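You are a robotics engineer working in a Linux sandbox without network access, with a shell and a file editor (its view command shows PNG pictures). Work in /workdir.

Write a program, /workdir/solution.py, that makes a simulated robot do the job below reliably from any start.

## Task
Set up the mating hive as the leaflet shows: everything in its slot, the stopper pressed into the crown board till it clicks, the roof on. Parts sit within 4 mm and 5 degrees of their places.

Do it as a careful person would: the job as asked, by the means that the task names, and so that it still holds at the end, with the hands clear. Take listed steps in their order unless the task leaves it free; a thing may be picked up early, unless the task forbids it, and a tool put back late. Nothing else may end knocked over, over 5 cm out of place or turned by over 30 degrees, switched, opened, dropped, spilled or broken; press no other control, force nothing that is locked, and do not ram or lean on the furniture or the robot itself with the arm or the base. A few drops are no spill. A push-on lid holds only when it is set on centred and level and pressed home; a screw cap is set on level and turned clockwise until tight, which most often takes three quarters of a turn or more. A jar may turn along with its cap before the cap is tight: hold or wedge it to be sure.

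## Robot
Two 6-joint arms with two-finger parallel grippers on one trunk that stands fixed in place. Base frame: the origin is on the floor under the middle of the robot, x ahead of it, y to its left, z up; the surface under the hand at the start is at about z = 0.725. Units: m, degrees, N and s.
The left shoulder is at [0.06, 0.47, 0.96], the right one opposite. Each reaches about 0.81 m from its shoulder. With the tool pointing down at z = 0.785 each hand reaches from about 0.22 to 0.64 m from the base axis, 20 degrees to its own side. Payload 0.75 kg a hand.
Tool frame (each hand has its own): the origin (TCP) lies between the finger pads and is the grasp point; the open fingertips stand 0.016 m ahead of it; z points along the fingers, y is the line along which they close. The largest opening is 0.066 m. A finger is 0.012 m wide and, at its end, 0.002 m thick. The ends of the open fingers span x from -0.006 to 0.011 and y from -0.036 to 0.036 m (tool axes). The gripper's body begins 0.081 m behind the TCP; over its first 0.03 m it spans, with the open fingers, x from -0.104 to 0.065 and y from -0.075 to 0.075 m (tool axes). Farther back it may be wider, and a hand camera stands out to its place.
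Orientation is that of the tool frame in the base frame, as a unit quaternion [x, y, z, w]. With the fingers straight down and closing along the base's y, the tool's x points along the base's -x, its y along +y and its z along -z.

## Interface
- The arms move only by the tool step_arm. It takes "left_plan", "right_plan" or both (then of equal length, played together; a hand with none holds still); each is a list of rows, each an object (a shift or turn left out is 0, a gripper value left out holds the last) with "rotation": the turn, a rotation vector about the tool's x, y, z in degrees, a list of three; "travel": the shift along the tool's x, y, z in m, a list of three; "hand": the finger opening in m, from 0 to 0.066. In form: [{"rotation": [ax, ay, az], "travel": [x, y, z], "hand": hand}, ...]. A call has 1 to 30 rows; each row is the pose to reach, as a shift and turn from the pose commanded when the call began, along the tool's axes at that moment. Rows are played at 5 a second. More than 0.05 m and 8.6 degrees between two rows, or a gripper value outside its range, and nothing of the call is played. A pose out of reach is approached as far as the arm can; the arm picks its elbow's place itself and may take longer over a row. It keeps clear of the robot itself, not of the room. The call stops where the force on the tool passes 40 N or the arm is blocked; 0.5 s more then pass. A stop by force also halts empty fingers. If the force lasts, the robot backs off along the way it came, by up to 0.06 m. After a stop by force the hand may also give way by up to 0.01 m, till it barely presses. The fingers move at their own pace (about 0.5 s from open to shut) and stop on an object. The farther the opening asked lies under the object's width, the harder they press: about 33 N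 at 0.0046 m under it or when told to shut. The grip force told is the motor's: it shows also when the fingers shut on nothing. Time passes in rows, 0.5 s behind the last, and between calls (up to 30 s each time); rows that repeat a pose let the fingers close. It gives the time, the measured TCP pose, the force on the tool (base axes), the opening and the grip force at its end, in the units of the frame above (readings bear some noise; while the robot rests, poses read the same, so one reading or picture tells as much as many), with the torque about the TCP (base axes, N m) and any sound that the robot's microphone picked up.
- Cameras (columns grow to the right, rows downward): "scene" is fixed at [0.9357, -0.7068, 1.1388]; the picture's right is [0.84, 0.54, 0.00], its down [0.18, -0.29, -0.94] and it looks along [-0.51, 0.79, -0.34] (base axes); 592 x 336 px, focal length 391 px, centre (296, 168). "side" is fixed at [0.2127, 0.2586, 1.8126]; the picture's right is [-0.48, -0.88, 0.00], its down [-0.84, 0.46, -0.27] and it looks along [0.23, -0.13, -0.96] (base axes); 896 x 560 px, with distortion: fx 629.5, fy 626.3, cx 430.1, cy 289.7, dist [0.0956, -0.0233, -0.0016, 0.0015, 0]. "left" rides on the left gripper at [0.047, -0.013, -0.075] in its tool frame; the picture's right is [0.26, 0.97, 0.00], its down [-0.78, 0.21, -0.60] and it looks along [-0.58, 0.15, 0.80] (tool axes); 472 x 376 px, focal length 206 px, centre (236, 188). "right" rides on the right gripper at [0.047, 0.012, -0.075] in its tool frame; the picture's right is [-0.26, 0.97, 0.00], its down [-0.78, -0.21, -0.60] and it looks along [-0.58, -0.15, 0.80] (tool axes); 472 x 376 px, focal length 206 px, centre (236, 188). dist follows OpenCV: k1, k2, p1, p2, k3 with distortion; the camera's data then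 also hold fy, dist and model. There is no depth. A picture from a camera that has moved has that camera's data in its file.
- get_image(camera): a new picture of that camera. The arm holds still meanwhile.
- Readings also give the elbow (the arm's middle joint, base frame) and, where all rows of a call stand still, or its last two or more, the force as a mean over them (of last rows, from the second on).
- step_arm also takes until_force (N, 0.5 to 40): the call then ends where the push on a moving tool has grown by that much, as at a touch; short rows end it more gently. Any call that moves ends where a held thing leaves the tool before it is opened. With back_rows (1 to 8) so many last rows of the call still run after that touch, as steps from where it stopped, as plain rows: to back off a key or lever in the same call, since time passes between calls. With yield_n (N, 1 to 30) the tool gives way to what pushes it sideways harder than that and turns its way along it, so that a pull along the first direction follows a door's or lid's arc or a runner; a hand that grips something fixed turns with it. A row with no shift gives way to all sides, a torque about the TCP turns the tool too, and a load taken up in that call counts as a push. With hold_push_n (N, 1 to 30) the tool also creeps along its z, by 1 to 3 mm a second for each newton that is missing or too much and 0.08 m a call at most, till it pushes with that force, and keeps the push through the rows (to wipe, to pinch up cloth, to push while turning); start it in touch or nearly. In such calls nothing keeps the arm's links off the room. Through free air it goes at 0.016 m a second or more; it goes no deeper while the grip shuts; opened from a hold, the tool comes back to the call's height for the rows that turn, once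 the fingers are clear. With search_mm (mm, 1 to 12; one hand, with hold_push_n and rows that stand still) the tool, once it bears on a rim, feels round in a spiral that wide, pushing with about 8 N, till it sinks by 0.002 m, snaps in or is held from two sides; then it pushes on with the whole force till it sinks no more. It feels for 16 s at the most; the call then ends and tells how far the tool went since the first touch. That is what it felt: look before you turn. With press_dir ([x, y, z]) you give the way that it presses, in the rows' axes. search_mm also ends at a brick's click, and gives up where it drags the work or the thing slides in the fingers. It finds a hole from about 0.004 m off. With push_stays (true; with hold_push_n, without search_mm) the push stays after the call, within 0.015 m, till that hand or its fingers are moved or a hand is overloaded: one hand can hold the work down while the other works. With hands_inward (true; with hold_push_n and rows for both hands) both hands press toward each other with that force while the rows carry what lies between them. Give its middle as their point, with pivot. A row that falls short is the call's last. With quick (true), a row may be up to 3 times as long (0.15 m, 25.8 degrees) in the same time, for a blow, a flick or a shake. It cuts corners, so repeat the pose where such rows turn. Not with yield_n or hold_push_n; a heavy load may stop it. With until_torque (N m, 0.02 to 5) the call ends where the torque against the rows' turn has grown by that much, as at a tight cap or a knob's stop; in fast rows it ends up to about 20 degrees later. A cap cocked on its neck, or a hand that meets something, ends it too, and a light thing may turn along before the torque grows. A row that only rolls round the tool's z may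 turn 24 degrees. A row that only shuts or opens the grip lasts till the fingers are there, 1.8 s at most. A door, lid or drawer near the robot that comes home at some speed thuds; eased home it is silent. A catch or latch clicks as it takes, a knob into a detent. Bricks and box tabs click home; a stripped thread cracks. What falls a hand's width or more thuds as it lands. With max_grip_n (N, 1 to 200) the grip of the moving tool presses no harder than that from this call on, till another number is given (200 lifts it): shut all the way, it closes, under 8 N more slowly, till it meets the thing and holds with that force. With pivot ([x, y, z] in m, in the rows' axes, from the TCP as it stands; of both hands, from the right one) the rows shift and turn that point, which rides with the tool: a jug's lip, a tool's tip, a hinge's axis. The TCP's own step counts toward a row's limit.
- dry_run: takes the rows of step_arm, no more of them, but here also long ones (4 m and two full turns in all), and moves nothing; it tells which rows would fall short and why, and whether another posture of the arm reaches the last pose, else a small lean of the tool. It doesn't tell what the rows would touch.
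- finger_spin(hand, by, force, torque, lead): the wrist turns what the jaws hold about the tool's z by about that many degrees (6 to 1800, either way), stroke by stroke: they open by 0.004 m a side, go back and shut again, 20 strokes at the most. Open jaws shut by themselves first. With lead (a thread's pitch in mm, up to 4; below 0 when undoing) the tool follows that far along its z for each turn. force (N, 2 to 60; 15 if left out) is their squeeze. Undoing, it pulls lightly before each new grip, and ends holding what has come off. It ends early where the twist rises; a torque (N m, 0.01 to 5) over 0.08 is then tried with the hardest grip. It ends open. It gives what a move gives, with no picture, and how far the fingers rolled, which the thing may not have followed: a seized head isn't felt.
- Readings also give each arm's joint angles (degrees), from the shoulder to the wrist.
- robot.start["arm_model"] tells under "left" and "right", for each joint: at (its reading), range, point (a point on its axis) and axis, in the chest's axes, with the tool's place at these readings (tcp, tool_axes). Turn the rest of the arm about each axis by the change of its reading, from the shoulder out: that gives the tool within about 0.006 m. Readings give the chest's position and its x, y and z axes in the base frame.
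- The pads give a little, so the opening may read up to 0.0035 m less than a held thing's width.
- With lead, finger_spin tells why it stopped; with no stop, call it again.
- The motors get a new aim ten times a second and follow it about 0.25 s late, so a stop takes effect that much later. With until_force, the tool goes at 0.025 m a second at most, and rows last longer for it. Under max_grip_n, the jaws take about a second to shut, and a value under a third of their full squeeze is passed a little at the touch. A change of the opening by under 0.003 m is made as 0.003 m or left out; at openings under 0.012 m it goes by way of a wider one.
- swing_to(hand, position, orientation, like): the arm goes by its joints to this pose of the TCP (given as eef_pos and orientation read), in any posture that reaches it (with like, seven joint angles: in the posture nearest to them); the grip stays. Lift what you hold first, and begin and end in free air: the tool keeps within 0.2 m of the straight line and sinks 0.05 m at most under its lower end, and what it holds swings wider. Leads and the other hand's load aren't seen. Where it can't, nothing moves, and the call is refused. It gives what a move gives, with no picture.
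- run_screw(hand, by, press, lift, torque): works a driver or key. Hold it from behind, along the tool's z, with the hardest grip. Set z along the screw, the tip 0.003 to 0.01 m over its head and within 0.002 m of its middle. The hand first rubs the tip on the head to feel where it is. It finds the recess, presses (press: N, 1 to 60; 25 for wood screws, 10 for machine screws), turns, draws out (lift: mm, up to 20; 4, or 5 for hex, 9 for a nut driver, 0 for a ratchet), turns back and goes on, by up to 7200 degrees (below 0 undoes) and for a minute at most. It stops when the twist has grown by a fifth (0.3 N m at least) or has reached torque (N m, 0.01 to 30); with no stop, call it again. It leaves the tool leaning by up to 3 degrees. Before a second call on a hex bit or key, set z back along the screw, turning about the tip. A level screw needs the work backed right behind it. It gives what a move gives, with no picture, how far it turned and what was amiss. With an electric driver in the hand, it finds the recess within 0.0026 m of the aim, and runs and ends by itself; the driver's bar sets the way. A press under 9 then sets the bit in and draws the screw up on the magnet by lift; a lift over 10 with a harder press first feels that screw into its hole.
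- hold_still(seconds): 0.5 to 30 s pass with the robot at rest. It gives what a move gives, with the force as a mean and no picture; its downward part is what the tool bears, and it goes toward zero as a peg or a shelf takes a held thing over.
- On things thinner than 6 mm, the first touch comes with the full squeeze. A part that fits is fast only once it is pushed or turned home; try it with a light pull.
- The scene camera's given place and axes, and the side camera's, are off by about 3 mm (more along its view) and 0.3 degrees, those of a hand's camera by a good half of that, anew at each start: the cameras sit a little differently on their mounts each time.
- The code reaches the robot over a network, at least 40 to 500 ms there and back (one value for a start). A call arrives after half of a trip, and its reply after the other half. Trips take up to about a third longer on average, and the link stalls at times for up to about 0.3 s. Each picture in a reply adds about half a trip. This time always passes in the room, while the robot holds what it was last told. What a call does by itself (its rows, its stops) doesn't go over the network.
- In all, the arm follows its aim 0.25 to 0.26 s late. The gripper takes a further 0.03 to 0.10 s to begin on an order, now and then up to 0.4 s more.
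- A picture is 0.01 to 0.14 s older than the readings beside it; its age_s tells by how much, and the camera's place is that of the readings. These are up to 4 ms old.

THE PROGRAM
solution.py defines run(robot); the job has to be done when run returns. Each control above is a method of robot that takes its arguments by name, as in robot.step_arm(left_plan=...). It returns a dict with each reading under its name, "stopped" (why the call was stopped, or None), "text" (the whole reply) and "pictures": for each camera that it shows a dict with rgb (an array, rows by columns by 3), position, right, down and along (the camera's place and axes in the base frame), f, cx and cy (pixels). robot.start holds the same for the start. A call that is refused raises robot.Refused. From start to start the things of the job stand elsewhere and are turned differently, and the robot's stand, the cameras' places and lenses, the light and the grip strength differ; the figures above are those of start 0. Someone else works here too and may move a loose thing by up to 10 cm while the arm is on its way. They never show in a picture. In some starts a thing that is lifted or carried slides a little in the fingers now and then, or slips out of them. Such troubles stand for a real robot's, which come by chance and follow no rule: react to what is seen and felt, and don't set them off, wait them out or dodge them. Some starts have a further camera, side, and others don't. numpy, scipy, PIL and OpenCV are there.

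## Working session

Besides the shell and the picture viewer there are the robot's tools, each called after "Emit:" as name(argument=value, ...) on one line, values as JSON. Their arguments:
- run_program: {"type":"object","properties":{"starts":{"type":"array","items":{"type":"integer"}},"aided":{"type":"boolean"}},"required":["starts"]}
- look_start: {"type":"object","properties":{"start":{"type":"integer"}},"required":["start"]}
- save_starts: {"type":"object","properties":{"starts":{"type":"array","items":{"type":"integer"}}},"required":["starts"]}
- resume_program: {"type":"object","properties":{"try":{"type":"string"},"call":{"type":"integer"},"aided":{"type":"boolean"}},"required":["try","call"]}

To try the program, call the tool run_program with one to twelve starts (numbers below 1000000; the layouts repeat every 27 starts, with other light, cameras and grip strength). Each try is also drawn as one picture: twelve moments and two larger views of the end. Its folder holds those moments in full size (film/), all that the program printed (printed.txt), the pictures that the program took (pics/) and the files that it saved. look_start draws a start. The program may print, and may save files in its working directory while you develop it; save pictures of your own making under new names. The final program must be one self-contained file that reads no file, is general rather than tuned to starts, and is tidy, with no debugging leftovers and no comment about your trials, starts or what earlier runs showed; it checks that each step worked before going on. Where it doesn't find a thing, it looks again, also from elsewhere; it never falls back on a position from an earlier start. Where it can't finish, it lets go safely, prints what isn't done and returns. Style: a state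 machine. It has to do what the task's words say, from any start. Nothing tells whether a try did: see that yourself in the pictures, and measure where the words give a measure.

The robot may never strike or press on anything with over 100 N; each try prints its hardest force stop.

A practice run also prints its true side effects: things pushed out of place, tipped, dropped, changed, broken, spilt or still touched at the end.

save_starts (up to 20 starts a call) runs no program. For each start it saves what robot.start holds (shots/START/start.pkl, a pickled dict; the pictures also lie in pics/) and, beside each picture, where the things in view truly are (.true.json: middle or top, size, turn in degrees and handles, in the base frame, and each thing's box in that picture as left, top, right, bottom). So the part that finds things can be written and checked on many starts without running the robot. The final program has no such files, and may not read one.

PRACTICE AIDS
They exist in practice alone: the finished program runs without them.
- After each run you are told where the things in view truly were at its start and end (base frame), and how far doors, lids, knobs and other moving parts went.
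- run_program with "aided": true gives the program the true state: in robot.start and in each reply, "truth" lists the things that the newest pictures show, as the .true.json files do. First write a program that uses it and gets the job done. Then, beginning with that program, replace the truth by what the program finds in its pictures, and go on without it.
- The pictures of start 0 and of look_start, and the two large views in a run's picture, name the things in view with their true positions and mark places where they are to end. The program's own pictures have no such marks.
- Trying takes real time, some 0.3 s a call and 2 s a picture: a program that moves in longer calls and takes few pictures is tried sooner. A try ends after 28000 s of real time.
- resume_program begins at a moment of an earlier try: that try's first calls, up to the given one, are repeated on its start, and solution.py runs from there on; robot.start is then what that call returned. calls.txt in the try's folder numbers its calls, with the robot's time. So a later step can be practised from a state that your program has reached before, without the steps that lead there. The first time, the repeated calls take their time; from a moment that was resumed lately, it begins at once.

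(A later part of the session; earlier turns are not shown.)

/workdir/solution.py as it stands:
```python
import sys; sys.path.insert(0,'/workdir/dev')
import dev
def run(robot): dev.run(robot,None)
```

```bash
cd /workdir/dev; cat src/g_*.py
```

```text
# ------------------------------------------------------------------ planning

Plan = namedtuple("Plan", "cost arm grip push", defaults=(None, None))
RISE = 100
ANYTHING = Boxes.of([(0, 1000, -700, 700, 700, 870)])
FAR_SIDE = Boxes.of([(800, 1000, -1000, 1000, 700, 1050)])


def strain(arm, poses, limit=4):
    """A cost for coming near the arm's limits at any of the poses along the third axis from the end."""
    least = leeway(arm.shoulder, poses).min(-1)
    return np.where(least < limit, np.inf, (np.maximum(20 - least, 0) / 10) ** 2)


def squeeze(gaps):
    """A cost for narrow gaps."""
    return np.where(gaps < 0.8 * MM, np.inf, (np.maximum(0.007 - gaps, 0) / 0.004) ** 2)


def between(a, b, degrees=4.0):
    """Joint angles from just after a to b."""
    n = int(np.abs(b - a).max() / degrees) + 1
    return a + (b - a) * np.linspace(0, 1, n + 1)[1:, None]


def sliding(A, B):
    """Poses on the table from just after A to B."""
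    angle, way = step_between(A, B)[5], (B - A)[:3, 3]
    n = int(max(abs(angle) / 0.05, np.linalg.norm(way) / 0.008)) + 1
    shares = np.arange(1, n + 1)[:, None] / n
    return list(step_poses(np.c_[A[:3, 3] + shares * way, (math.atan2(A[1, 0], A[0, 0]) + shares * angle) * Z]))


class Planner:
    def __init__(self, arms, hive, things, rng):
        self.arms, self.hive, self.things, self.rng = arms, hive, things, rng
        self.searching, self.shunned, self.ground = False, Counter(), None

    def other(self, arm):
        return self.arms[arm is self.arms[0]]

    def room(self, *without, table=True):
        """The boxes of the furniture and of all known things but those that ride on the given ones."""
        room = TRUNK + FAR_SIDE + TABLE_TOP if table else TRUNK + FAR_SIDE
        if self.searching:
            room += ANYTHING
        for thing in self.things:
            if thing.known and not any(thing.rides_on(w) for w in without):
                room += thing.boxes()
        return room

    def route(self, arm, goal):
        """Joint angles that lead to the goal clear of everything, or None."""
        room, hand = self.room(arm) + self.other(arm).boxes(), arm.hand()

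        def measure(path):
            frames = links(arm.shoulder, path)
            return np.minimum(hand.gaps(frames[:, 6], room), FOREARM_BOX.gaps(frames[:, 2], room)), frames[:, 6]

        end_gaps, ends = measure(np.array([arm.q, goal]))
        if end_gaps[1] < 0.002:
            return None

        def free(a, b):
            gaps, poses = measure(between(a, b, 1.5))
            away = np.linalg.norm(poses[:, None, :3, 3] - ends[:, :3, 3], axis=2)
            return np.all(gaps >= np.minimum((end_gaps - 0.003 + 0.25 * away).min(1), 0.03))

        vias = np.array([pose(unit((arm.shoulder - T[:3, 3]) * (1, 1, 0)) * inward + Z * up) @ T
                         for T in ends for up in (0.05, 0.11, 0.18) for inward in (0, 0.07)])
        nodes = np.vstack([arm.q, goal, arm.home, joints_for(arm.shoulder, vias)[leeway(arm.shoulder, vias) > 0]])
        for _ in range(3):
            chain = shortest_chain(nodes, free)
            if chain:
                return [nodes[k] for k in chain]
            more = nodes[self.rng.integers(len(nodes), size=60)] + self.rng.normal(size=(60, 6)) * (15, 12, 15, 20, 15, 30)
            more = np.clip(more, JOINT_LOW, JOINT_HIGH)
            nodes = np.vstack([nodes, more[measure(more)[0] > 0.035][:15]])
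        return None

    def lookouts(self, arm, focus, room, distances, tilts, more=()):
        """Tool poses in free air from which the camera looks at a point."""
        ways = np.array([rz(a) @ ry(tilt) @ DOWN for a in range(0, 360, 15) for tilt in tilts])
        offsets = np.array([shift(z=-d) @ rz(roll) @ rx(-20) for d in distances for roll in range(0, 360, 45)])
        tools = (pose(focus) @ ways[:, None] @ offsets @ inv(arm.camera.T)).reshape(-1, 4, 4)
        tools = np.array([*more, *self.rng.permutation(tools[leeway(arm.shoulder, tools) > 8])[:500]]).reshape(-1, 4, 4)
        forearms = links(arm.shoulder, joints_for(arm.shoulder, tools))[:, 2]
        return tools[np.minimum(gripper(WIDE).gaps(tools, room), FOREARM_BOX.gaps(forearms, room)) > 0.035][:200]

    def fresh_view(self, focus, pictures):
        """An empty hand and its pose for looking at a point from near, and from elsewhere than in the pictures."""
        options = []
        for arm in (arm for arm in self.arms if not arm.load):
            room = self.room() + self.other(arm).boxes() if self.other(arm).load else self.room()
            for tool in self.lookouts(arm, focus, room, (250, 300, 360, 440), (10, 20, 30, 40)):
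                eye = (tool @ arm.camera.T)[:3, 3]
                apart = min([0.16] + [np.linalg.norm(eye - p.camera.world[:3, 3]) for p in pictures])
                hidden = room.hide(eye[None], focus + CORNERS[1::2] * (0.04, 0.04, 0.01)).mean()
                effort = np.abs(joints_for(arm.shoulder, tool) - arm.q).max() / 4000
                options.append((np.linalg.norm(eye - focus) / 2 - apart + hidden / 4 + effort, arm, tool))
        return min(options, key=lambda option: option[0])[1:] if options else (None, None)

    def viewpoint(self, arm, targets, focus, room):
        """The tool pose from which the camera best measures the targets, given as (shape, pose)."""
        tools = self.lookouts(arm, focus, room, (160, 210, 270, 350), (12, 27, 42, 57), [arm.T])
        if not len(tools):
            return None
        q = joints_for(arm.shoulder, tools)
        cost = 0.15 * (np.abs(q - arm.q).max(1) > 1) + 0.002 * np.abs(q - arm.q).max(1)
        for shape, T in targets:
            near = np.argsort(np.linalg.norm(apply(T, shape.points) - focus, axis=1) * self.rng.uniform(0.3, 1, len(shape.points)))
            some = self.rng.permutation(near[:max(70, len(near) // 2)])[:70]
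            points, along = apply(T, shape.points[some]), shape.ways[some] @ T[:3, :3].T
            cost += [self.vagueness(arm, tool, points, along, focus, room) for tool in tools]
        return tools[np.argmin(cost)]

    @staticmethod
    def vagueness(arm, tool, points, along, focus, room):
        """The logarithm of the error left after seeing these edge points from a tool pose."""
        camera = tool @ arm.camera.T
        local, eye = apply(inv(camera), points), camera[:3, 3]
        seen = (np.abs(local[:, :2]) < local[:, 2:] * (1.05, 0.82)).all(1)
        seen &= ~room.hide(eye[None], points) & ~OPEN_FINGERS.hide(arm.camera.T[None, :3, 3], apply(inv(tool), points))
        ray = points[seen] - eye
        normal = np.cross(unit(ray), along[seen]) / np.linalg.norm(ray, axis=1, keepdims=True)
        J = np.c_[normal, np.cross(points[seen] - focus, normal) / 0.06]
        return 0.5 * math.log(np.trace(np.linalg.inv(J.T @ J + 0.5 * np.eye(6))))

    def pick_costs(self, thing, grips, rise=RISE):
        """For each arm and grip, the cost of taking the thing from where it is."""
        if isinstance(thing.parent, Arm):
            return np.where([[arm.load is thing and g is arm.load_grip for g in grips] for arm in self.arms], 0, np.inf)
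        poses = thing.world @ np.array([g.T for g in grips])
        way = np.stack([poses, poses @ shift(z=-BACK_OFF), shift(z=rise) @ poses], 1)
        cost = np.array([strain(arm, way) for arm in self.arms]) + [g.cost for g in grips]
        cost += [[self.shunned[arm, id(g)] for g in grips] for arm in self.arms]
        within = np.flatnonzero(np.isfinite(cost).any(0))
        room = sum((t.boxes() for t in self.things if t.parent is thing), self.room(thing))
        if len(within):
            cost[:, within] += squeeze(grip_gaps([grips[k] for k in within], thing.world, room))
        return cost

    def place_costs(self, part, hives, room=None):
        """For each hive pose, arm, goal and grip, the cost of seating the part."""
        final = np.flatnonzero([g.final for g in part.grips])
        grips = [part.grips[k] for k in final]
        poses = np.array(part.goals)[:, None] @ np.array([g.T for g in grips])
        way = hives[:, None, None, None] @ np.stack([poses, poses @ shift(z=-BACK_OFF), part.stops[0] @ poses], 2)
        room = HIVE.solid if room is None else HIVE.solid + room.moved(inv(hives[0]))
        cost = np.array([squeeze(grip_gaps(grips, goal, room, True) + 0.002) for goal in part.goals])
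        out = np.full((len(hives), 2, len(part.goals), len(part.grips)), np.inf, np.float32)
        out[..., final] = np.stack([strain(arm, way) + cost for arm in self.arms], 1)
        return out

    def plan(self, part):
        """The cheapest way to get a part seated: directly, by the other hand, after laying it down anew, or after a push."""
        pick = self.pick_costs(part, part.grips)
        place = self.place_costs(part, self.hive.world[None], self.room(part, self.hive))[0].min(1)
        cost = np.minimum(pick + place, pick + ASIDE_COST + place.min() if part.stands else np.inf)
        for k in np.argsort(pick + [4 * g.final for g in part.grips], axis=None)[:16]:
            a, g = np.unravel_index(k, pick.shape)
            if pick[a, g] + HANDOVER_COST + place[1 - a].min() < cost.min():
                passing = self.handover(self.arms[a], part, part.grips[g], place[1 - a])
                cost[a, g] = min(cost[a, g], pick[a, g] + HANDOVER_COST + passing[0])
        a, g = np.unravel_index(cost.argmin(), cost.shape)
        plans = [Plan(cost[a, g], self.arms[a], part.grips[g])]
        if is_pushable(part) and cost[a, g] > PUSH_COST + place.min():
            pushing, arm, push = self.push(part)
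            plans.append(Plan(PUSH_COST + pushing + place.min() + self.shunned[part], arm, push=push))
        return min(plans, key=lambda plan: plan.cost)

    def push(self, part):
        """The best push of a light part with the fingertips to where it lies free and near: cost, arm and tool poses."""
        room, around, others = self.room(), self.room(part), self.room(part, table=False)
        hull, centre, hand, best = apply(part.T, part.shape.hull), part.centre(), gripper(0), (np.inf, None, None)
        for heading, length, height in product(range(0, 360, 15), (0.03, 0.06), (0, 0.01)):
            way = rz(heading)[:3, 0]
            shifts = np.array([pose(way * d) for d in np.linspace(0, length, 4)])
            gaps = part.shape.solid.gaps(shifts @ part.T, others, 0.05)
            blocked = gaps[1:].min() < min(gaps[0], 0.012) or hull[:, 2].max() < TABLE + height + 0.003
            if blocked or not self.on_table(part.shape, shifts[-1:] @ part.T, 0.02)[0]:
                continue
            far = min(np.linalg.norm((centre + length * way - arm.shoulder)[:2]) for arm in self.arms)
            cost = 20 * max(far - 0.55, 0) + 60 * (0.05 - gaps[-1]) + 100 * height + self.shunned[heading]
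            rear = centre - way * ((centre - hull) @ way).max()
            tools = pose((*rear[:2], height)) @ LEANS
            before = pose(-0.014 * way) @ tools[:, None]
            poses = np.concatenate([before @ shift(z=-BACK_OFF), before, shifts @ tools[:, None]], 1)
            for arm in self.arms:
                costs = cost + strain(arm, poses) / 2 + 1 + tools[:, 2, 2]
                k = np.argsort(costs)[:min(25, (costs < best[0]).sum())]
                if len(k):
                    gaps = [hand.gaps(some, boxes, 0.008).reshape(len(k), -1) for some, boxes in ((poses[k, :2], room), (poses[k, 2:], around))]
                    costs = costs[k] + squeeze(np.hstack(gaps).min(1) + 0.002 * (np.hstack(gaps).min(1) > 0.002))
                    if costs.min() < best[0]:
                        best = costs.min(), arm, (heading, *poses[k[costs.argmin()], (1, -1)])
        return best

    def handover(self, giver, part, held, place):
        """The cost, the other hand's grip and the part's pose for passing a held part on."""
        cost = place + [g.cost for g in part.grips]
        for g in np.argsort(cost)[:min(40, np.isfinite(cost).sum())]:
            if both_fit(held, part.grips[g]):
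                meeting = self.meeting(giver, held.T, part.grips[g].T)
                if meeting is not None:
                    return cost[g], part.grips[g], meeting
        return np.inf, None, None

    def goal_for(self, arm, part, width):
        """The goal at which the arm can seat the part as it holds it now, or None."""
        grip, room = Grip(inv(part.T), width, WIDE, 0, True), self.room(part, self.hive).moved(inv(self.hive.world)) + HIVE.solid
        tools = np.array(part.goals) @ grip.T
        way = self.hive.world @ np.stack([tools, tools @ shift(z=-BACK_OFF), part.stops[0] @ tools], 1)
        cost = strain(arm, way, -1) + [squeeze(grip_gaps([grip], goal, room, True)[0] + 0.005) for goal in part.goals]
        return part.goals[cost.argmin()] if np.isfinite(cost.min()) else None

    def aside(self, arm, part, width):
        """A free spot to lay the held part on, from which it is cheap to take it again, or None."""
        held, room, rest = part.T, self.room(part), part.rests[0] if part.stands else EYE
        rest = pose(-Z * apply(rest, part.shape.hull)[:, 2].min()) @ rest
        spots = step_poses(self.rng.uniform((0.3, -0.52, TABLE, 0, 0, -math.pi), (0.58, 0.52, TABLE, 0, 0, math.pi), (2500, 6))) @ rest
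        spots = spots[self.on_table(part.shape, spots, 0.01)]
        tools = spots @ inv(held)
        cost = strain(arm, np.stack([tools, tools @ shift(z=-BACK_OFF), shift(z=60) @ tools], 1))
        spots, tools, cost = (x[np.isfinite(cost)] for x in (spots, tools, cost))
        cost += squeeze(gripper(min(width + 2 * RELEASE, WIDE)).gaps(tools, room, 0.008) + 0.002)
        gaps = part.shape.solid.gaps(spots, self.room(part, table=False), 0.09)
        cost += np.where(gaps < 0.02, np.inf, (0.09 - gaps) * 30)
        options = []
        for k in np.argsort(cost)[:min(60, np.isfinite(cost).sum()):4]:
            part.parent, part.T = None, spots[k]
            options.append((cost[k] + self.plan(part).cost, k))
        part.parent, part.T = arm, held
        return spots[min(options)[1]] if options else None

    def meeting(self, giver, held, taken):
        """A pose of a part in the air at which both arms reach their grips on it, or None."""
        taker, room = self.other(giver), self.room(giver)
        poses = step_poses(np.c_[np.random.default_rng(0).uniform((0.3, -0.06, 0.93), (0.46, 0.06, 1.08), (3000, 3)), np.zeros((3000, 3))])
        poses[:, :3, :3] = Rotation.random(3000, random_state=0).as_matrix()
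        back = np.array([EYE, shift(z=-2 * BACK_OFF)])
        least = np.minimum(leeway(giver.shoulder, poses[:, None] @ held @ back), leeway(taker.shoulder, poses[:, None] @ taken @ back)).min(1)
        for k in np.argsort(-least)[:min(20, (least > 10).sum())]:
            one, two = (arm.boxes(joints_for(arm.shoulder, poses[k] @ T)) for arm, T in ((giver, held), (taker, taken)))
            elbows = Boxes(one.poses[-2:], one.halves[-2:]), Boxes(two.poses[-2:], two.halves[-2:])
            if min(one.gaps(EYE, room + elbows[1]), two.gaps(EYE, room + elbows[0])) > 0.035:
                return poses[k]
        return None

    def on_table(self, shape, poses, overhang):
        """Whether the shape, at each pose, keeps to the part of the table that the things were found on."""
        corners = apply(poses, shape.hull)[..., :2]
        return np.all((corners > self.ground.min(0) - overhang) & (corners < self.ground.max(0) + overhang), (1, 2))

    def drag(self, goal, vias):
        """The cheapest way to slide the hive to a pose: cost, arm, grip and the hive's poses."""
        hive, room = self.hive, self.room(self.hive)
        start, poses, others = hive.world, np.array([g.T for g in hive.grips]), self.room(self.hive, table=False)
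        ends = self.pick_costs(hive, hive.grips, 0) + squeeze(grip_gaps(hive.grips, goal, room))
        ends += [strain(arm, goal @ poses[:, None] @ shift(z=-2 * BACK_OFF)[None]) + (np.inf if arm.load else 0) for arm in self.arms]
        options = []
        for via in (start, *vias) if np.isfinite(ends.min()) else ():
            way = np.array([*sliding(start, via), *sliding(via, goal)])
            if len(options) < 12 and is_free(way, others):
                cost = ends + [strain(arm, way @ poses[:, None]) for arm in self.arms] + len(way) / 25
                options += [(cost[a, g], a, g, way) for a, g in zip(*np.nonzero(np.isfinite(cost)))]
        for cost, a, g, way in sorted(options, key=lambda option: option[0]):
            arm, grip = self.arms[a], hive.grips[g]
            steady = np.abs(np.diff(joints_for(arm.shoulder, way @ grip.T), axis=0)).max() < 45
            if steady and gripper(grip.width).gaps(way @ grip.T, room).min() > 0.008:
                return cost, arm, grip, way
        return np.inf, None, None, None

    def effort(self, parts, bound=np.inf):
        """The cost of seating the parts in turn, with the hive where it is thought to be."""
        total = 0
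        for part in parts:
            total += min(self.plan(part).cost, 5 * HOPELESS if part is parts[0] else HOPELESS)
            part.known = False
            if total > bound:
                break
        for part in parts:
            part.known = True
        return total

    def station(self, parts):
        """A better place for the hive to take the parts, as drag gives it, or None."""
        hive, start, room = self.hive, self.hive.T, self.room(self.hive, table=False)
        least, choice = self.effort(parts) - MOVING_COST, None
        spots = step_poses(self.rng.uniform((0.28, -0.25, TABLE, 0, 0, -math.pi), (0.55, 0.25, TABLE, 0, 0, math.pi), (12000, 6)))
        spots = spots[self.on_table(HIVE, spots, 0.03)]
        spots = spots[HIVE_BLOCK.gaps(spots, room, 0.02) > 0.014][:900]
        vias = [T for T in sorted(spots, key=lambda T: len(sliding(start, T)))[:200:4] if is_free(sliding(start, T), room)]
        guess = np.linalg.norm(spots[:, :3, 3] - start[:3, 3], axis=1) * 4
        hive.known = False
        for part in parts:
            cap = 5 * HOPELESS if part is parts[0] else HOPELESS
            if part.shape is not STOPPER:
                guess += np.minimum(self.rough_costs(part, spots, part is parts[0]), cap)
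            part.known = False
        for thing in (hive, *parts):
            thing.known = True
        tried = []
        for k in np.argsort(guess):
            if guess[k] > least or len(tried) >= (14 if least < 5 * HOPELESS else 40):
                break
            if any(np.abs(apply(spots[k], HIVE.hull) - apply(T, HIVE.hull)).max() < 0.025 for T in tried):
                continue
            drag = self.drag(spots[k], vias)
            if drag[0] < least:
                tried.append(spots[k])
                hive.T = spots[k]
                cost = drag[0] + self.effort(parts, least - drag[0])
                hive.T = start
                if cost < least:
                    least, choice = cost, drag
        return choice

    def rough_costs(self, part, spots, thorough):
        """A quick guess at the cost of a part for each of many poses of the hive."""
        pick = self.pick_costs(part, part.grips)
        final = np.flatnonzero([g.final for g in part.grips])
        place = self.place_costs(part, spots).min(2)
        taken = np.tile(pick.min(1), (len(spots), 1))
        for a, costs in enumerate(pick if thorough else ()):
            taken[:, a] = np.inf
            for g in np.argsort(costs)[:40:4]:
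                hand = gripper(part.grips[g].opening).moved(part.world @ part.grips[g].T)
                taken[:, a] = np.minimum(taken[:, a], costs[g] + squeeze(HIVE_BLOCK.gaps(spots, hand, 0.01)))
        direct = (pick[:, final] + place[:, :, final]).min((1, 2))
        passed = (taken + place.min(2)[:, ::-1]).min(1) + HANDOVER_COST
        detour = taken.min(1) + ASIDE_COST if part.stands else np.inf
        pushing, _, push = self.push(part) if thorough and is_pushable(part) and pick.min() > 2 else (None, None, None)
        if push:
            hand = gripper(0).moved(push[1]) + gripper(0).moved(push[2]) + part.shape.solid.moved(push[2] @ inv(push[1]) @ part.T)
            detour = np.minimum(detour, PUSH_COST + pushing + squeeze(HIVE_BLOCK.gaps(spots, hand, 0.01)))
        return np.min([direct, passed, detour + place.min((1, 2))], 0)


HANDOVER_COST, PUSH_COST, ASIDE_COST, MOVING_COST, HOPELESS = 6, 13, 14, 3, 14
LEANS = np.array([pose(Z * (TABLE + 0.006)) @ rz(a) @ ry(tilt) @ DOWN @ rz(roll) @ inv(TIP) for tilt in (0, 15, 30, 40, 46, 51)
                  for a in range(0, 360, 15 if tilt else 360) for roll in range(0, 360, 30)])
LEANS = LEANS[gripper(0).gaps(LEANS, TABLE_TOP) > 0.002]
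HIVE_BLOCK = Boxes.of([(-119, 119, -66, 66, 0, 118), (PORCH - 36, PORCH + 36, -88, -66, 0, 44)])
OPEN_FINGERS = Boxes(gripper(WIDE).poses[:-len(PALM.poses)], gripper(WIDE).halves[:-len(PALM.poses)])


def is_free(way, room):
    """Whether the hive keeps clear along a way, or at least comes no nearer to things than it is."""
    gaps = HIVE_BLOCK.gaps(np.array(way), room, 0.01)
    return gaps.min() > min(0.008, max(gaps[0] - 0.001, 0.002))


def is_pushable(part):
    """Whether a part lies low on the table, so that a push won't tip it over."""
    return part.parent is None and apply(part.T, part.shape.hull)[:, 2].max() < TABLE + 0.065 and part.mass < 0.05


def both_fit(one, two):
    """Whether one hand can come into its grip, and the other leave its own, without their touching."""
    return all(grip_gaps([a], EYE, gripper(b.width).moved(b.T))[0] > 0.002 for a, b in ((one, two), (two, one)))


def shortest_chain(nodes, free):
    """The shortest way from the first node to the second along free edges, which are tried lazily."""
    length = np.linalg.norm((nodes[:, None] - nodes) * (1, 1, 1, 0.4, 0.5, 0.2), axis=2) + 5
    tried = set()
    while True:
        cost, before = dijkstra(length, indices=0, return_predecessors=True)
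        if np.isinf(cost[1]):
            return None
        chain = [1]
        while chain[0]:
            chain.insert(0, before[chain[0]])
        for a, b in zip(chain, chain[1:]):
            if (a, b) not in tried and not free(nodes[a], nodes[b]):
                length[a, b] = length[b, a] = np.inf
                break
            tried.add((a, b))
        else:
            return chain
```

```bash
cd /workdir/dev; sed -n 1,290p src/h_*.py
```

```text
# ------------------------------------------------------------------ the job

# Tool poses for looking the table over with the left hand: x, y, z, turn and tilt.
SURVEY = [(0.44, 0.2, 1.06, -20, 0), (0.36, 0.42, 1.06, -80, 0), (0.54, 0.42, 1.05, -100, 12), (0.29, 0.27, 1.07, 15, 0)]
SECOND_SURVEY = [(0.3, 0.14, 1.0, -50, 0), (0.58, 0.2, 1.04, -45, -15), (0.5, 0.48, 1.0, 20, 0), (0.3, 0.5, 1.0, 60, 0)]
PATIENCE = 50


class Job:
    """The state machine. Each state is a method that returns the next state."""

    def __init__(self, robot):
        self.robot, self.belief, self.rng = robot, Belief(), np.random.default_rng(0)
        self.arms = [Arm(side, robot, self.belief, self.call) for side in ("left", "right")]
        self.hive, self.parts = make_hive(), make_parts()
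        self.slide, excluder, feeder, *frames, self.crown, self.stopper, self.roof = self.parts
        self.rack = Thing("frame holder", RACK, HALF_TURN)
        for part, x in zip((*frames, excluder), (*RACK_SLOTS, RACK_END_SLOT)):
            part.parent, part.T = self.rack, shift(x, 0, 12)
        self.large = [self.hive, self.roof, Thing("leaflet", LEAFLET, rests=(rx(-28),)), self.rack, self.crown, feeder]
        self.small = [Thing("slide holder", HOLDER, (EYE, rz(90))), self.slide, self.stopper]
        self.things = [*self.large, *self.small, excluder, *frames]
        for thing in self.things:
            self.belief.reset(thing, thing.doubt())
        self.planner = Planner(self.arms, self.hive, self.things, self.rng)
        self.part = self.arm = self.plan = self.drag = self.passing = self.goal = self.eyes = self.fit = None
        self.stations, self.clicked = 0, False

    def run(self):
        state, steps = self.survey, Counter()
        while state:
            steps[self.part] += 1
            patient = steps[self.part] < PATIENCE
            try:
                state = state() if patient else self.finish()
            except (Trouble, self.robot.Refused) as trouble:
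                print("Trouble:", trouble)
                state = self.recover if patient else None

    def call(self, name, **arguments):
        reply = getattr(self.robot, name)(**arguments)
        if name != "get_image":
            for arm in self.arms:
                arm.sense(reply)
            if self.part is self.stopper and any(sound in reply["text"] for sound in ("snap", "click")):
                self.clicked = True
        return reply

    # -------------------------------------------------------------- seeing

    def known(self):
        return [t for t in self.things if t.known]

    def family(self, thing):
        return [t for t in self.things if t.rides_on(thing)]

    def forget(self, things):
        for thing in things:
            for member in self.family(thing):
                member.known = False

    def photo(self, arm):
        return arm.picture(self.planner.other(arm))

    def match(self, pictures, things):
        """Refines the belief by the pictures. Returns those things that don't show where they should."""
        before, results = self.belief.save(), []
        for size, penalty in ((0, 0), (3, 2.5)):
            for thing in things:
                self.belief.loosen(thing, thing.doubt(size))
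            for arm in self.arms:
                self.belief.loosen(arm, np.eye(6) * math.radians(0.1 * size))
            fit = Fit(self.belief, pictures, things, self.known(), tries=2)
            results.append((fit.merit - penalty, fit, self.belief.save()))
            self.belief.restore(before)
        _, self.fit, after = max(results, key=lambda result: result[0])
        lost = [t for t in things if self.fit.due[t] > 12 and self.fit.share[t] < t.least_share()]
        rest = [t for t in things if t not in lost]
        if not lost:
            self.belief.restore(after)
            self.fit.keep()
            return []
        lost = [t for t in lost if self.fit.due[t] > 60 or any(p.shows(p.project(t.centre()), 15) for p in pictures)]
        return lost + (self.match(pictures, rest) if rest else [])

    def observe(self, arms, things):
        """Looks at the things with the arms' cameras; they have to be about where they are thought to be."""
        lost = self.match([self.photo(arm) for arm in arms], things)
        self.forget(lost)
        if lost:
            raise Trouble("not where it was: " + ", ".join(t.name for t in lost))

    def glance(self, arm):
        """Takes a picture, and checks by it whatever stands on the table."""
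        picture, things = self.photo(arm), [t for t in self.known() if t.parent in (None, self.rack)]
        if things:
            self.forget(self.match([picture], things))
        return picture

    def spot(self, thing, pictures):
        """Searches the pictures for a thing, together with what rides on it."""
        family = self.family(thing)
        others = [t for t in self.known() if t not in family]
        hull = outermost(np.vstack([apply(inv(thing.world) @ t.world, t.shape.hull) for t in family]))
        hunt = Hunt(pictures, hull, set().union(*(t.shape.materials for t in family)), others, self.rng)
        guesses = hunt.best(thing.rests) + (hunt.best(thing.rests, True, 2) if thing is self.slide else [])
        guesses += [thing.world] * thing.seen + (hunt.fallen(thing.world) if thing.handled else [])
        if len(pictures) == 1:
            guesses = [T for T in guesses if np.linalg.norm((T - pictures[0].camera.world)[:2, 3]) < 0.33]
        before, results = self.belief.save(), []
        for guess, T in product(guesses, thing.turns):
            thing.parent, thing.T = None, guess @ T
            self.belief.reset(thing, thing.doubt(6 if len(pictures) == 1 else 4))
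            views = sorted(pictures, key=lambda p: -p.shows(p.project(apply(thing.T, hull))).mean()
                           / np.linalg.norm(p.camera.world[:3, 3] - thing.centre()))[:3]
            fit = Fit(self.belief, views, family, others + family, tries=1, reach=12)
            due = sum(fit.due.values())
            least_due, least_share = (60, 0.5) if len(pictures) == 1 else (10, 0.38)
            if due > least_due and sum(fit.share[t] * fit.due[t] for t in family) > least_share * due:
                results.append((fit.merit, fit, self.belief.save()))
            self.belief.restore(before)
        if results:
            _, self.fit, after = max(results, key=lambda result: result[0])
            self.belief.restore(after)
            self.fit.keep()
            for member in family:
                member.known = member.seen = True
                if member.parent is self.rack and self.fit.due[member] > 60 and self.fit.share[member] < SEEN:
                    member.parent, member.T, member.known = None, member.world, False
        return bool(results)

    def look_round(self, views):
        """Looks from each view with each empty hand, and finds what is not known yet."""
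        pictures = []
        for arm in self.arms:
            if arm.load:
                continue
            arm.open()
            for x, y, z, turned, tilt in views:
                if self.go(arm, pose((x, y * arm.mirror, z)) @ rz(turned * arm.mirror) @ ry(tilt) @ DOWN, must=False):
                    pictures.append(self.glance(arm))
                    for thing in self.large:
                        if not thing.known:
                            self.spot(thing, pictures[-1:])
            self.park(arm)
        for thing in self.things:
            if not thing.known:
                self.spot(thing, pictures)

    def look_for(self, thing):
        """Looks from several sides at the place where a thing was last."""
        focus, pictures = np.r_[thing.centre()[:2], TABLE + 0.04], []
        for _ in range(4):
            arm, tool = self.planner.fresh_view(focus, pictures)
            if arm is None:
                return
            arm.open()
            self.make_way(arm, [tool])
            if self.go(arm, tool, must=False):
                pictures.append(self.glance(arm))
                for lost in self.things if len(pictures) > 1 else ():
                    if not lost.known and lost.seen and self.is_near(lost, thing):
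                        self.spot(lost, pictures)
                if thing.known:
                    return

    # -------------------------------------------------------------- moving

    def go(self, arm, T, must=True):
        """Takes the tool to a pose through free air."""
        other, goal = self.planner.other(arm), joints_for(arm.shoulder, T)
        chain = self.planner.route(arm, goal) if leeway(arm.shoulder, T) > -2 else None
        if chain is None and leeway(arm.shoulder, T) > -2 and np.abs(other.q - other.home).max() > 8 and not other.load:
            self.park(other)
            chain = self.planner.route(arm, goal)
        if chain is None and must:
            raise Trouble(f"no free way for the {arm.name} arm")
        if chain is not None:
            arm.travel(chain)
        return chain is not None

    def slip_to(self, arm, T):
        """Takes the tool to a nearby pose along a straight line, if that is free."""
        poses = arm.T @ step_poses(np.linspace(0, 1, 10)[:, None] * step_between(arm.T, T))
        gaps = arm.hand().gaps(poses, self.planner.room(arm) + self.planner.other(arm).boxes(), 0.008)
        free = arm.miss(T) < 0.12 and angle_between(arm.T, T) < 20 and gaps.min() >= max(gaps[-1] - MM, 2 * MM)
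        if free:
            arm.glide(T, pace=0.016)
        return free

    def park(self, arm):
        chain = self.planner.route(arm, arm.home) if np.abs(arm.q - arm.home).max() > 8 else None
        if chain:
            arm.travel(chain)

    def make_way(self, arm, tools):
        """Parks the other arm if it stands near any of the poses that this tool will take."""
        other = self.planner.other(arm)
        busy = [arm.boxes(q) for q in joints_for(arm.shoulder, np.array(tools))]
        if other.boxes().gaps(EYE, sum(busy[1:], busy[0]), 0.07)[0] < 0.06:
            self.park(other)

    def rise(self, arm):
        """Lifts the tool straight up till it is well clear of everything."""
        poses = np.array([shift(z=h) @ arm.T for h in range(0, 150, 10)])
        poses = poses[np.cumprod(leeway(arm.shoulder, poses) > min(2, leeway(arm.shoulder, arm.T) - 1)) > 0]
        gaps = arm.hand().gaps(poses, self.planner.room(arm), 0.024)
        k = (gaps - np.arange(len(gaps)) * 1e-5).argmax()
        if k > 2:
            arm.glide(poses[2], pace=0.006)
        if k:
            arm.glide(poses[k])

    def lower(self, arm, T, points, within=1.2 * MM):
        """Moves the tool to a pose by short steps. False if something holds it up."""
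        start, step = arm.T, step_between(arm.T, T)
        count = int(np.linalg.norm(step[:3]) / 0.022) + 1
        for k in range(count):
            goal, bias = start @ step_pose(step * (k + 1) / count), arm.bias.copy()
            for _ in range(3):
                arm.glide(goal, pace=0.008)
                short = (arm.T - goal)[:3, 3] @ unit((start - T)[:3, 3])
                if arm.miss(goal, points) < (within if k == count - 1 else max(within, 2 * MM)) and short < 2 * MM:
                    break
            if short > 2.4 * MM:
                arm.bias = bias
                return False
        return True

    # -------------------------------------------------------------- taking and letting go

    def close_in(self, arm, thing, grip):
        """Brings the fingers, by sight, to their place at a thing."""
        def tool(back=0):
            return thing.world @ grip.T @ shift(z=-back)

        giver = thing.parent if isinstance(thing.parent, Arm) else None
        eyes, near = [arm, giver] if giver else [arm], [t for t in (thing, thing.parent) if t in self.things]
        if not giver:
            self.make_way(arm, [tool(), tool(120), shift(z=RISE) @ tool()])
        arm.open()
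        for back in (120, 85):
            if gripper(WIDE).gaps(tool(back), self.planner.room(), 0.03)[0] > 0.02 and self.go(arm, tool(back), must=False):
                self.observe(eyes, near if giver else [t for t in self.known() if t in near or self.is_near(t, thing)])
                break
        arm.grip(grip.opening)
        if not self.slip_to(arm, tool(BACK_OFF)) and not self.go(arm, tool(BACK_OFF), must=False):
            self.go(arm, tool(2 * BACK_OFF))
        for _ in range(3):
            self.observe(eyes, near)
            off = arm.miss(tool(BACK_OFF))
            arm.settle(tool(BACK_OFF), 1.5 * MM)
            if off < 4 * MM:
                break
        if not self.lower(arm, tool(), FINGERTIPS):
            arm.glide(tool(BACK_OFF))
            raise Trouble(f"the fingers met something on their way to the {thing.name}")

    def take(self, arm, thing, grip):
        """Grips a thing; the other hand lets it go if it held it."""
        giver = thing.parent if isinstance(thing.parent, Arm) else None
        self.close_in(arm, thing, grip)
        arm.grip(0)
        if not max(0.3 * grip.width, grip.width - 0.012) < arm.width < grip.width + 0.006:
            arm.grip(grip.opening)
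            arm.glide(arm.T @ shift(z=-BACK_OFF))
            raise Trouble(f"the {thing.name} is not between the fingers")
        if giver:
            giver.load = None
            giver.grip(WIDE)
            giver.glide(giver.T @ shift(z=-2 * BACK_OFF))
        thing.parent, thing.T, thing.handled = arm, inv(grip.T), thing is not self.hive
        arm.hold(thing, grip)
        self.belief.reset(thing, thing.at_pads(spread(1.5, 0.4, 1.5, 0.8, 2.5, 0.6) if grip.final else spread(2, 1, 2, 5, 5, 5)))

    @staticmethod
    def is_near(one, two):
        return np.linalg.norm(one.centre() - two.centre()) < 0.22

    def let_go(self, arm, parent):
        """Opens a little, backs out and rises. The thing then rides on the parent, or on the table."""
        thing = arm.load
        arm.mass = 0
        arm.glide(arm.T, learn=0)
        thing.parent, thing.T = parent, inv(parent.world if parent else EYE) @ thing.world
        if parent is None:
            thing.T = laid_down(thing)
        arm.load = None
```

```bash
cd /workdir/dev; sed -n 291,600p src/h_*.py; cat dev.py
```

```text
        arm.grip(min(arm.width + (RELEASE if parent else 3 * RELEASE), WIDE))
        self.belief.reset(thing, thing.doubt(1.5))
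        arm.glide(arm.T @ shift(z=-BACK_OFF), pace=0.008)
        self.rise(arm)

    def put_down(self, arm):
        """Stands the held part on a free spot of the table."""
        spot = self.planner.aside(arm, arm.load, arm.width)
        if spot is None:
            raise Trouble(f"no place to lay the {arm.load.name}")
        tool = spot @ inv(arm.load.T)
        self.go(arm, shift(z=40) @ tool)
        arm.settle(shift(z=8) @ tool, 2 * MM)
        arm.glide(shift(z=-2) @ tool, pace=0.004, learn=0)
        self.let_go(arm, None)

    # -------------------------------------------------------------- the states

    def survey(self):
        for views in (SURVEY, SECOND_SURVEY):
            if not all(t.known for t in self.things):
                self.look_round(views)
        missing = [t.name for t in (self.hive, *self.parts) if not t.known]
        if missing:
            raise Trouble("not found: " + ", ".join(missing))
        self.planner.searching = False
        if self.planner.ground is None:
            self.planner.ground = np.vstack([apply(t.world, t.shape.hull)[:, :2] for t in self.known()])
        return self.choose

    def choose(self):
        """Plans for the next part, and has the hive moved first where that helps."""
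        left = [p for p in self.parts if not p.placed]
        if not left:
            return self.finish
        self.part = left[0]
        self.plan = self.planner.plan(self.part)
        if not self.stations or self.plan.cost > 11 and self.stations < 8:
            self.stations += 1
            self.drag = self.planner.station(left)
            if self.drag:
                return self.station
        if isinstance(self.part.parent, Arm):
            return self.decide
        if np.isinf(self.plan.cost):
            self.forget([self.part])
            raise Trouble(f"no way to take the {self.part.name}")
        return self.push if self.plan.push else self.pick

    def station(self):
        """Slides the hive by a wall to where the arms reach its slots."""
        (_, arm, grip, way), hive = self.drag, self.hive
        print("Sliding the hive within reach")
        self.make_way(arm, way[::4] @ grip.T)
        self.take(arm, hive, grip)
        for stretch in np.array_split(way, math.ceil(len(way) / 12)):
            arm.follow(joints_for(arm.shoulder, stretch @ grip.T))
            self.belief.loosen(hive, hive.doubt(2))
            self.observe([arm], [hive])
        self.let_go(arm, None)
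        self.inspect(arm, [hive])
        return self.choose

    def inspect(self, arm, things):
        """Looks at things from a good viewpoint."""
        arm.open()
        view = self.planner.viewpoint(arm, [(t.shape, t.world) for t in things], things[0].centre(),
                                      self.planner.room() + self.planner.other(arm).boxes())
        if view is not None:
            self.go(arm, view, must=False)
        self.observe([arm], things)

    def push(self):
        """Pushes the part along the table with the shut fingers; then it has to be found again."""
        arm, part, (heading, first, last) = self.plan.arm, self.part, self.plan.push
        print("Pushing the", part.name, "to where it is easier to take")
        self.planner.shunned.update([heading, part])
        self.close_in(arm, part, Grip(inv(part.world) @ first, 0, 0, 0, False))
        stroke = last @ inv(first)
        part.T, part.known, part.handled = stroke @ part.T, False, True
        arm.glide(stroke @ arm.T, pace=0.005, learn=0)
        arm.glide(arm.T @ shift(z=-BACK_OFF))
        return self.recover

    def pick(self):
        print("Taking the", self.part.name)
        self.planner.shunned[self.plan.arm, id(self.plan.grip)] += 0.5
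        self.take(self.plan.arm, self.part, self.plan.grip)
        self.rise(self.plan.arm)
        return self.decide

    def decide(self):
        """Chooses, by how the part lies in the fingers, between seating it, passing it on and laying it down."""
        part = self.part
        arm = self.arm = part.parent
        self.belief.loosen(part, part.doubt())
        self.observe([arm], [part])
        self.goal = self.planner.goal_for(arm, part, arm.width)
        if self.goal is not None:
            return self.seat
        place = self.planner.place_costs(part, self.hive.world[None], self.planner.room(part, self.hive))[0].min(1)
        held = Grip(inv(part.T), arm.width, min(arm.width + 0.012, WIDE), 0, False)
        self.passing = self.planner.handover(arm, part, held, place[self.arms.index(self.planner.other(arm))])
        if np.isfinite(self.passing[0]):
            return self.hand_over
        if not part.stands:
            raise Trouble(f"the place of the {part.name} is out of reach")
        return self.set_aside

    def hand_over(self):
        print("Passing it to the other hand")
        giver, (_, grip, meeting) = self.arm, self.passing
        self.make_way(giver, [meeting @ inv(self.part.T)])
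        self.go(giver, meeting @ inv(self.part.T))
        self.take(self.planner.other(giver), self.part, grip)
        return self.decide

    def set_aside(self):
        print("Laying it where it is easier to take")
        self.put_down(self.arm)
        self.inspect(self.arm, [self.part])
        return self.choose

    def watch(self, tools):
        """Sets the free hand where its camera sees the part go in. Returns the arms that look."""
        arm, part, other = self.arm, self.part, self.planner.other(self.arm)
        room = self.planner.room(part)
        for T in tools:
            room += arm.boxes(joints_for(arm.shoulder, T))
        gate = self.hive.world @ part.stops[1] @ self.goal
        room += part.shape.solid.moved(gate) + part.shape.solid.moved(self.hive.world @ part.stops[0] @ self.goal)
        view = self.planner.viewpoint(other, [(part.shape, gate), (HIVE, self.hive.world)], apply(gate, part.shape.middle), room)
        other.open()
        if view is not None and (other.miss(view) < MM or self.go(other, view, must=False)):
            return [arm, other]
        self.park(other)
        return [arm]

    def site(self, part):
        """The hive's pose, shifted for the stopper by as much as the crown board is off its middle."""
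        return self.hive.world @ pose(self.crown.T[:3, 3] * (1, 1, 0) * (part is self.stopper))

    def seat(self):
        """Lines the part up by sight at each stop, and lowers it to its goal."""
        arm, part, hive = self.arm, self.part, self.hive
        points = apply(part.T, part.shape.hull)

        def tool(stop):
            return self.site(part) @ stop @ self.goal @ inv(part.T)

        self.eyes = self.watch([tool(stop) for stop in (part.stops[0], part.stops[1], EYE)])
        self.go(arm, tool(part.stops[0]))
        k, hitches, looks = 0, 0, 0
        while True:
            self.belief.loosen(part, part.doubt(0.3))
            self.belief.loosen(hive, hive.doubt(0.2))
            self.observe(self.eyes, [part, hive] + [self.crown] * (part is self.stopper))
            at, goal = inv(self.site(part)) @ part.world, part.stops[k] @ self.goal
            looks += 1
            if k > 1 and part.off(at, goal)[:, 2].max() > (4 if part is self.roof else 2.4) * MM:
                hitches += 1
                if hitches > 5:
                    raise Trouble(f"the {part.name} does not go in")
                k, looks = k - 1, 0
                arm.glide(tool(part.stops[k]), learn=0)
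                arm.settle(tool(part.stops[k]), 0.7 * MM, points)
                continue
            if k == len(part.stops) - 1:
                return self.leave
            off = np.abs(apply(at, part.shape.hull) - apply(goal, part.shape.hull))[:, :2].max()
            arm.settle(tool(part.stops[k]), (2.5 if k == 0 else 0.8) * MM, points)
            if off < (6 if k == 0 else 1.8) * MM or looks > 3:
                k, looks = k + 1, 0
                self.lower(arm, tool(part.stops[k]), points)

    def leave(self):
        """Lets the part go and sees that it stays in its place."""
        arm, part = self.arm, self.part
        self.let_go(arm, self.hive)
        arm.open()
        self.observe(self.eyes, [part, self.hive] + [self.crown] * (part is self.stopper))
        off = part.off(inv(self.site(part)) @ part.world, part.stops[-1] @ self.goal)
        if np.linalg.norm(off.mean(0)[:2]) > 4 * MM or off[:, 2].max() > 4.5 * MM:
            raise Trouble(f"the {part.name} is not in its place")
        if part is self.stopper:
            return self.press
        part.placed = True
        if part is not self.crown:
            part.T = self.goal
        return self.choose

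    def press(self):
        """Pushes on the stopper with the shut fingers, harder and harder, till it clicks."""
        arm = self.arm
        home = pose(apply(self.site(self.stopper) @ self.goal, Z * STOPPER.high[2]), arm.T[:3, :3]) @ inv(TIP)
        arm.grip(0)
        arm.settle(shift(z=12) @ home, 1.5 * MM)
        arm.glide(shift(z=4) @ home, pace=0.004, learn=0)
        for push in (8, 14, 20, 25, 30):
            if not self.clicked:
                arm.bear_down(home, push)
        arm.bear_down(home, 0)
        arm.glide(shift(z=BACK_OFF) @ home, learn=0)
        if not self.clicked:
            raise Trouble("the stopper did not click")
        self.stopper.placed, self.stopper.T = True, self.goal
        return self.choose

    def recover(self):
        """Gets the hands clear and finds again what is not where it was."""
        for arm in self.arms:
            if arm.has_lost_load():
                thing, arm.load, arm.mass = arm.load, None, 0
                thing.parent, thing.T, thing.known = None, thing.world, False
            elif arm.load and not arm.load.known:
                self.belief.loosen(arm.load, arm.load.doubt(4))
                for member in self.family(arm.load):
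                    member.known = True
        if self.hive.parent:
            self.let_go(self.hive.parent, None)
        lost = [t for t in self.things if not t.known]
        self.planner.searching = bool(lost)
        for arm in self.arms:
            self.rise(arm)
        for thing in lost:
            if not thing.known:
                self.look_for(thing)
        return self.survey

    def finish(self):
        """Tells what is left, lays down what is held and gets the hands clear."""
        left = [part.name for part in self.parts if not part.placed]
        print("Not done: " + ", ".join(left) if left else "The hive is set up")
        for arm in self.arms:
            if arm.load is self.hive:
                self.let_go(arm, None)
            elif arm.load:
                self.put_down(arm)
            self.rise(arm)
            self.park(arm)


def laid_down(thing):
    """The nearest pose in which a thing rests on the table."""
    rest = max(thing.rests, key=lambda R: R[2, :3] @ thing.world[2, :3])
    flat = thing.world[:3, :3] @ rest[:3, :3].T
    T = rz(math.degrees(math.atan2(flat[1, 0] - flat[0, 1], flat[0, 0] + flat[1, 1]))) @ rest
    T[:3, 3] = thing.centre() - apply(T, thing.shape.middle)
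    T[2, 3] += TABLE - apply(T, thing.shape.hull)[:, 2].min()
    return T


def run(robot):
    Job(robot).run()
"""Development harness: logs, overlays, replay."""
import os
os.environ.setdefault('OMP_NUM_THREADS','1'); os.environ.setdefault('OPENBLAS_NUM_THREADS','1')
import sys, time, pickle, traceback, glob, re
sys.path.insert(0,'/workdir/dev')
import main
from main import *
from world import true_pose, NAMES
np.set_printoptions(precision=2,suppress=True,linewidth=200)
class Logged:
    def __init__(s,r):
        s.t0=time.time(); s.r=r; s.start=r.start; s.Refused=r.Refused; s.n=0; s.clock=0; s.truth={}; s.f=open('log.pkl','wb'); s.put('start',{},r.start)
    def put(s,name,a,rep):
        pickle.dump((name,a,rep),s.f); s.f.flush()
        if isinstance(rep,dict):
            s.clock=rep.get('clock',s.clock)
            if rep.get('truth'): s.truth=rep['truth']
    def __getattr__(s,name):
        def f(**a):
            try: rep=getattr(s.r,name)(**a)
            except s.Refused as e: s.put(name,a,str(e)); raise
            s.n+=1; s.put(name,a,rep)
            if time.time()-s.t0>1500: raise TimeoutError('dev limit')
            if name!='get_image':
                extra=[l for l in rep['text'].split('\n') if l.strip() and not l.startswith(('clock','left_','right_','chest','left joints allow','right joints allow','stops so far'))]
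                if extra: print('   [%d] %s'%(s.n,' | '.join(extra)[:400]))
            return rep
        return f
def read_log(run):
    f=open(f'/workdir/runs/{run}/log.pkl','rb'); out=[]
    while True:
        try: out.append(pickle.load(f))
        except EOFError: return out
def read_first(run): return pickle.load(open(f'/workdir/runs/{run}/log.pkl','rb'))[2]
class Replay:
    class Refused(Exception): pass
    def __init__(s,run): s.L=read_log(run); s.start=s.L[0][2]; s.i=0; s.n=0; s.clock=0; s.truth={}
    def __getattr__(s,name):
        def f(**a):
            s.i+=1
            if s.i>=len(s.L): raise SystemExit('end of log')
            n,b,rep=s.L[s.i]
            if n!=name or set(a)!=set(b) and name!='get_image' or a.get('camera')!=b.get('camera'): raise SystemExit(f'diverged at {s.i}: {name} {list(a)} vs {n} {list(b)}')
            if isinstance(rep,str): raise s.Refused(rep)
            s.n+=1; s.clock=rep.get('clock',s.clock)
            if rep.get('truth'): s.truth=rep['truth']
            return rep
        return f
def overlay(job,pictures,things,tag,k=2):
    ims=[]; dots=[]
    for p in pictures[:4]:
        im=cv2.resize(p.rgb,None,fx=k,fy=k,interpolation=cv2.INTER_CUBIC)
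        for t in things:
            o=Outline(p,t,list(dict.fromkeys(job.known()+[t])),900)
            if not len(o.points): continue
            score,at=o.profile(3.5,0.5); v=(score*np.exp(-0.5*at**2)).max(1)
            for u,x in zip((p.project(apply(t.world,o.points))+.5)*k-.5,v): im[int(round(u[1])),int(round(u[0]))]=(0,255,0) if x>.45 else (0,0,255) if x>.15 else (255,0,255)
        ims.append(im)
    os.makedirs('ov',exist_ok=True); cv2.imwrite(f'ov/{job.robot.n:04d}_{tag}.jpg',np.hstack(ims)[...,::-1],[1,92,cv2.IMWRITE_JPEG_SAMPLING_FACTOR,cv2.IMWRITE_JPEG_SAMPLING_FACTOR_444])
def short(t): return t.name.replace('comb frame ','fr').split()[-1][:6]
def vs_truth(job,things):
    out=[]
    for t in things:
        c=[u for u in job.robot.truth or () if t.name.startswith(u['name'])]
        if c and t.name!='leaflet':
            u=min(c,key=lambda u:np.linalg.norm(u['centre']-t.centre())); T=t.world
            out.append('%s%s y%+.0f t%.0f/%.0f'%(short(t),((t.centre()-u['centre'])*1000).round(0),(math.degrees(math.atan2(T[1,0],T[0,0]))-u['yaw']+90)%180-90,math.degrees(math.acos(min(1,T[2,2]))),u['tilt']))
    return ' '.join(out)
class Dev(Job):
    def say(s,*a): print('%4d %5.0fs'%(s.robot.n,s.robot.clock),*a,flush=True)
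    depth=0
    def match(s,pictures,things):
        if not s.depth: s.snap(pictures,things)
        t0=time.process_time(); s.depth+=1; lost=super().match(pictures,things); s.depth-=1
        if s.depth: return lost
        f=s.fit; txt=' '.join('%s %.2f/%.0f'%(short(t),f.share[t],f.due[t]) for t in f.things if f.due[t]>1)
        held=[t for t in things if t in s.parts and (isinstance(t.parent,Arm) or t.parent is s.hive) and s.hive in things and t is s.part]
        for t in held:
            g=min(t.goals,key=lambda g:angle_between(g,inv(s.hive.world)@t.world)); e=step_between(g,inv(s.hive.world)@t.world)
            txt+=' | off %s %s'%((g[:3,:3]@e[:3]*1000).round(1),np.degrees(g[:3,:3]@e[3:]).round(1))
        s.say('match',''.join(p.camera.arm.name[0] for p in pictures),txt,'LOST '+str([t.name for t in lost]) if lost else '','%.1fs'%(time.process_time()-t0),vs_truth(s,things[:2]))
        overlay(s,pictures,things,'m'); return lost
    def spot(s,thing,pictures):
        t0=time.process_time(); ok=super().spot(thing,pictures)
        if ok or len(pictures)>1: s.say('spot',thing.name,len(pictures),ok,'%.2f/%.0f'%(s.fit.share[thing],s.fit.due[thing]) if ok else '',thing.centre().round(3),'%.1fs'%(time.process_time()-t0),vs_truth(s,[thing]) if ok else '')
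        if ok: overlay(s,list({p:0 for p,t in s.fit.pairs}),s.family(thing),'s'+short(thing))
        return ok
    def lower(s,arm,T,points,*a):
        ok=super().lower(arm,T,points,*a)
        s.say('   lower',ok,((arm.T-T)[:3,3]*1000).round(1),'miss %.1f'%(arm.miss(T,points)*1000),'F',arm.force); return ok
    def take(s,arm,thing,grip):
        T=thing.world@grip.T
        s.say('take',arm.name,thing.name,'tilt %.0f'%math.degrees(math.acos(np.clip(-T[2,2],-1,1))),'q',joints_for(arm.shoulder,T).round(0),'w %.1f'%(grip.width*1000)); super().take(arm,thing,grip); s.say('   width %.1f'%(arm.width*1000))
    def choose(s):
        if not getattr(s,'told',0): s.told=1; s.say('ALL',vs_truth(s,s.known()),[a.error for a in s.arms])
        s.dump(); return super().choose()
    def photo(s,arm):
        p=super().photo(arm); p.n=s.robot.n; return p
    def snap(s,pictures,things):
        with open('snaps.pkl','ab') as f: pickle.dump(dict(s.data(),n=s.robot.n,pics=[p.n for p in pictures],things=[s.things.index(t) for t in things],part=s.part and s.things.index(s.part)),f)
    def dump(s): os.makedirs('st',exist_ok=True); pickle.dump(s.data(),open(f'st/{s.robot.n:04d}.pkl','wb'))
    def data(s):
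        idx=lambda n:None if n is None else s.belief.nodes.index(n)
        d={'nodes':[(idx(n.parent),n.state(),{k:getattr(n,k) for k in ('known','seen','handled','placed','bias','way','aim','aim_is_exact','opening','read','width') if hasattr(n,k)}) for n in s.belief.nodes],'cov':s.belief.cov,'stations':s.stations,'ground':s.planner.ground}
        return d
    def load(s,path):
        d=pickle.load(open(path,'rb')) if isinstance(path,str) else path; N=s.belief.nodes
        for n,(p,st,more) in zip(N,d['nodes']):
            n.parent=None if p is None else N[p]; n.__dict__.update(more); n.nudge(st,np.zeros(6))
        s.belief.cov=d['cov']; s.stations=d['stations']; s.planner.ground=d.get('ground')
        for t in s.things: t.seen=t.seen or t.known
def run(robot,resume=None):
    t0=time.time()
    if resume:
        class R:
            start=dict(robot.start,**{k:v for k,v in read_first(resume[0]).items() if k not in('truth',)})
            def __getattr__(s,n): return getattr(robot,n)
        r=Logged(R()); job=Dev(r); job.load(f'/workdir/runs/{resume[0]}/st/{resume[1]:04d}.pkl'); r.n=resume[1]
    else: r=Logged(robot); job=Dev(r)
    try: job.run()
    except Exception: traceback.print_exc(file=sys.stdout)
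    job.say('END placed',[short(p) for p in job.parts if p.placed],'real %.0fs'%(time.time()-t0))
def full(run): return os.path.basename(glob.glob(f'/workdir/runs/{run}*')[0])
def resumed(run):
    m=re.search(r"\('(\w+)',(\d+)\)",open(f'/workdir/runs/{run}/solution.py').read()); return m and (m[1],int(m[2]))
if __name__=='__main__':
    os.system('rm -rf /tmp/rp'); os.makedirs('/tmp/rp'); os.chdir('/tmp/rp'); name=full(sys.argv[1]); r=Replay(name); job=Dev(r); R=resumed(name)
    if R: job.load(f'/workdir/runs/{R[0]}/st/{R[1]:04d}.pkl'); r.n=R[1]
    job.run()
```

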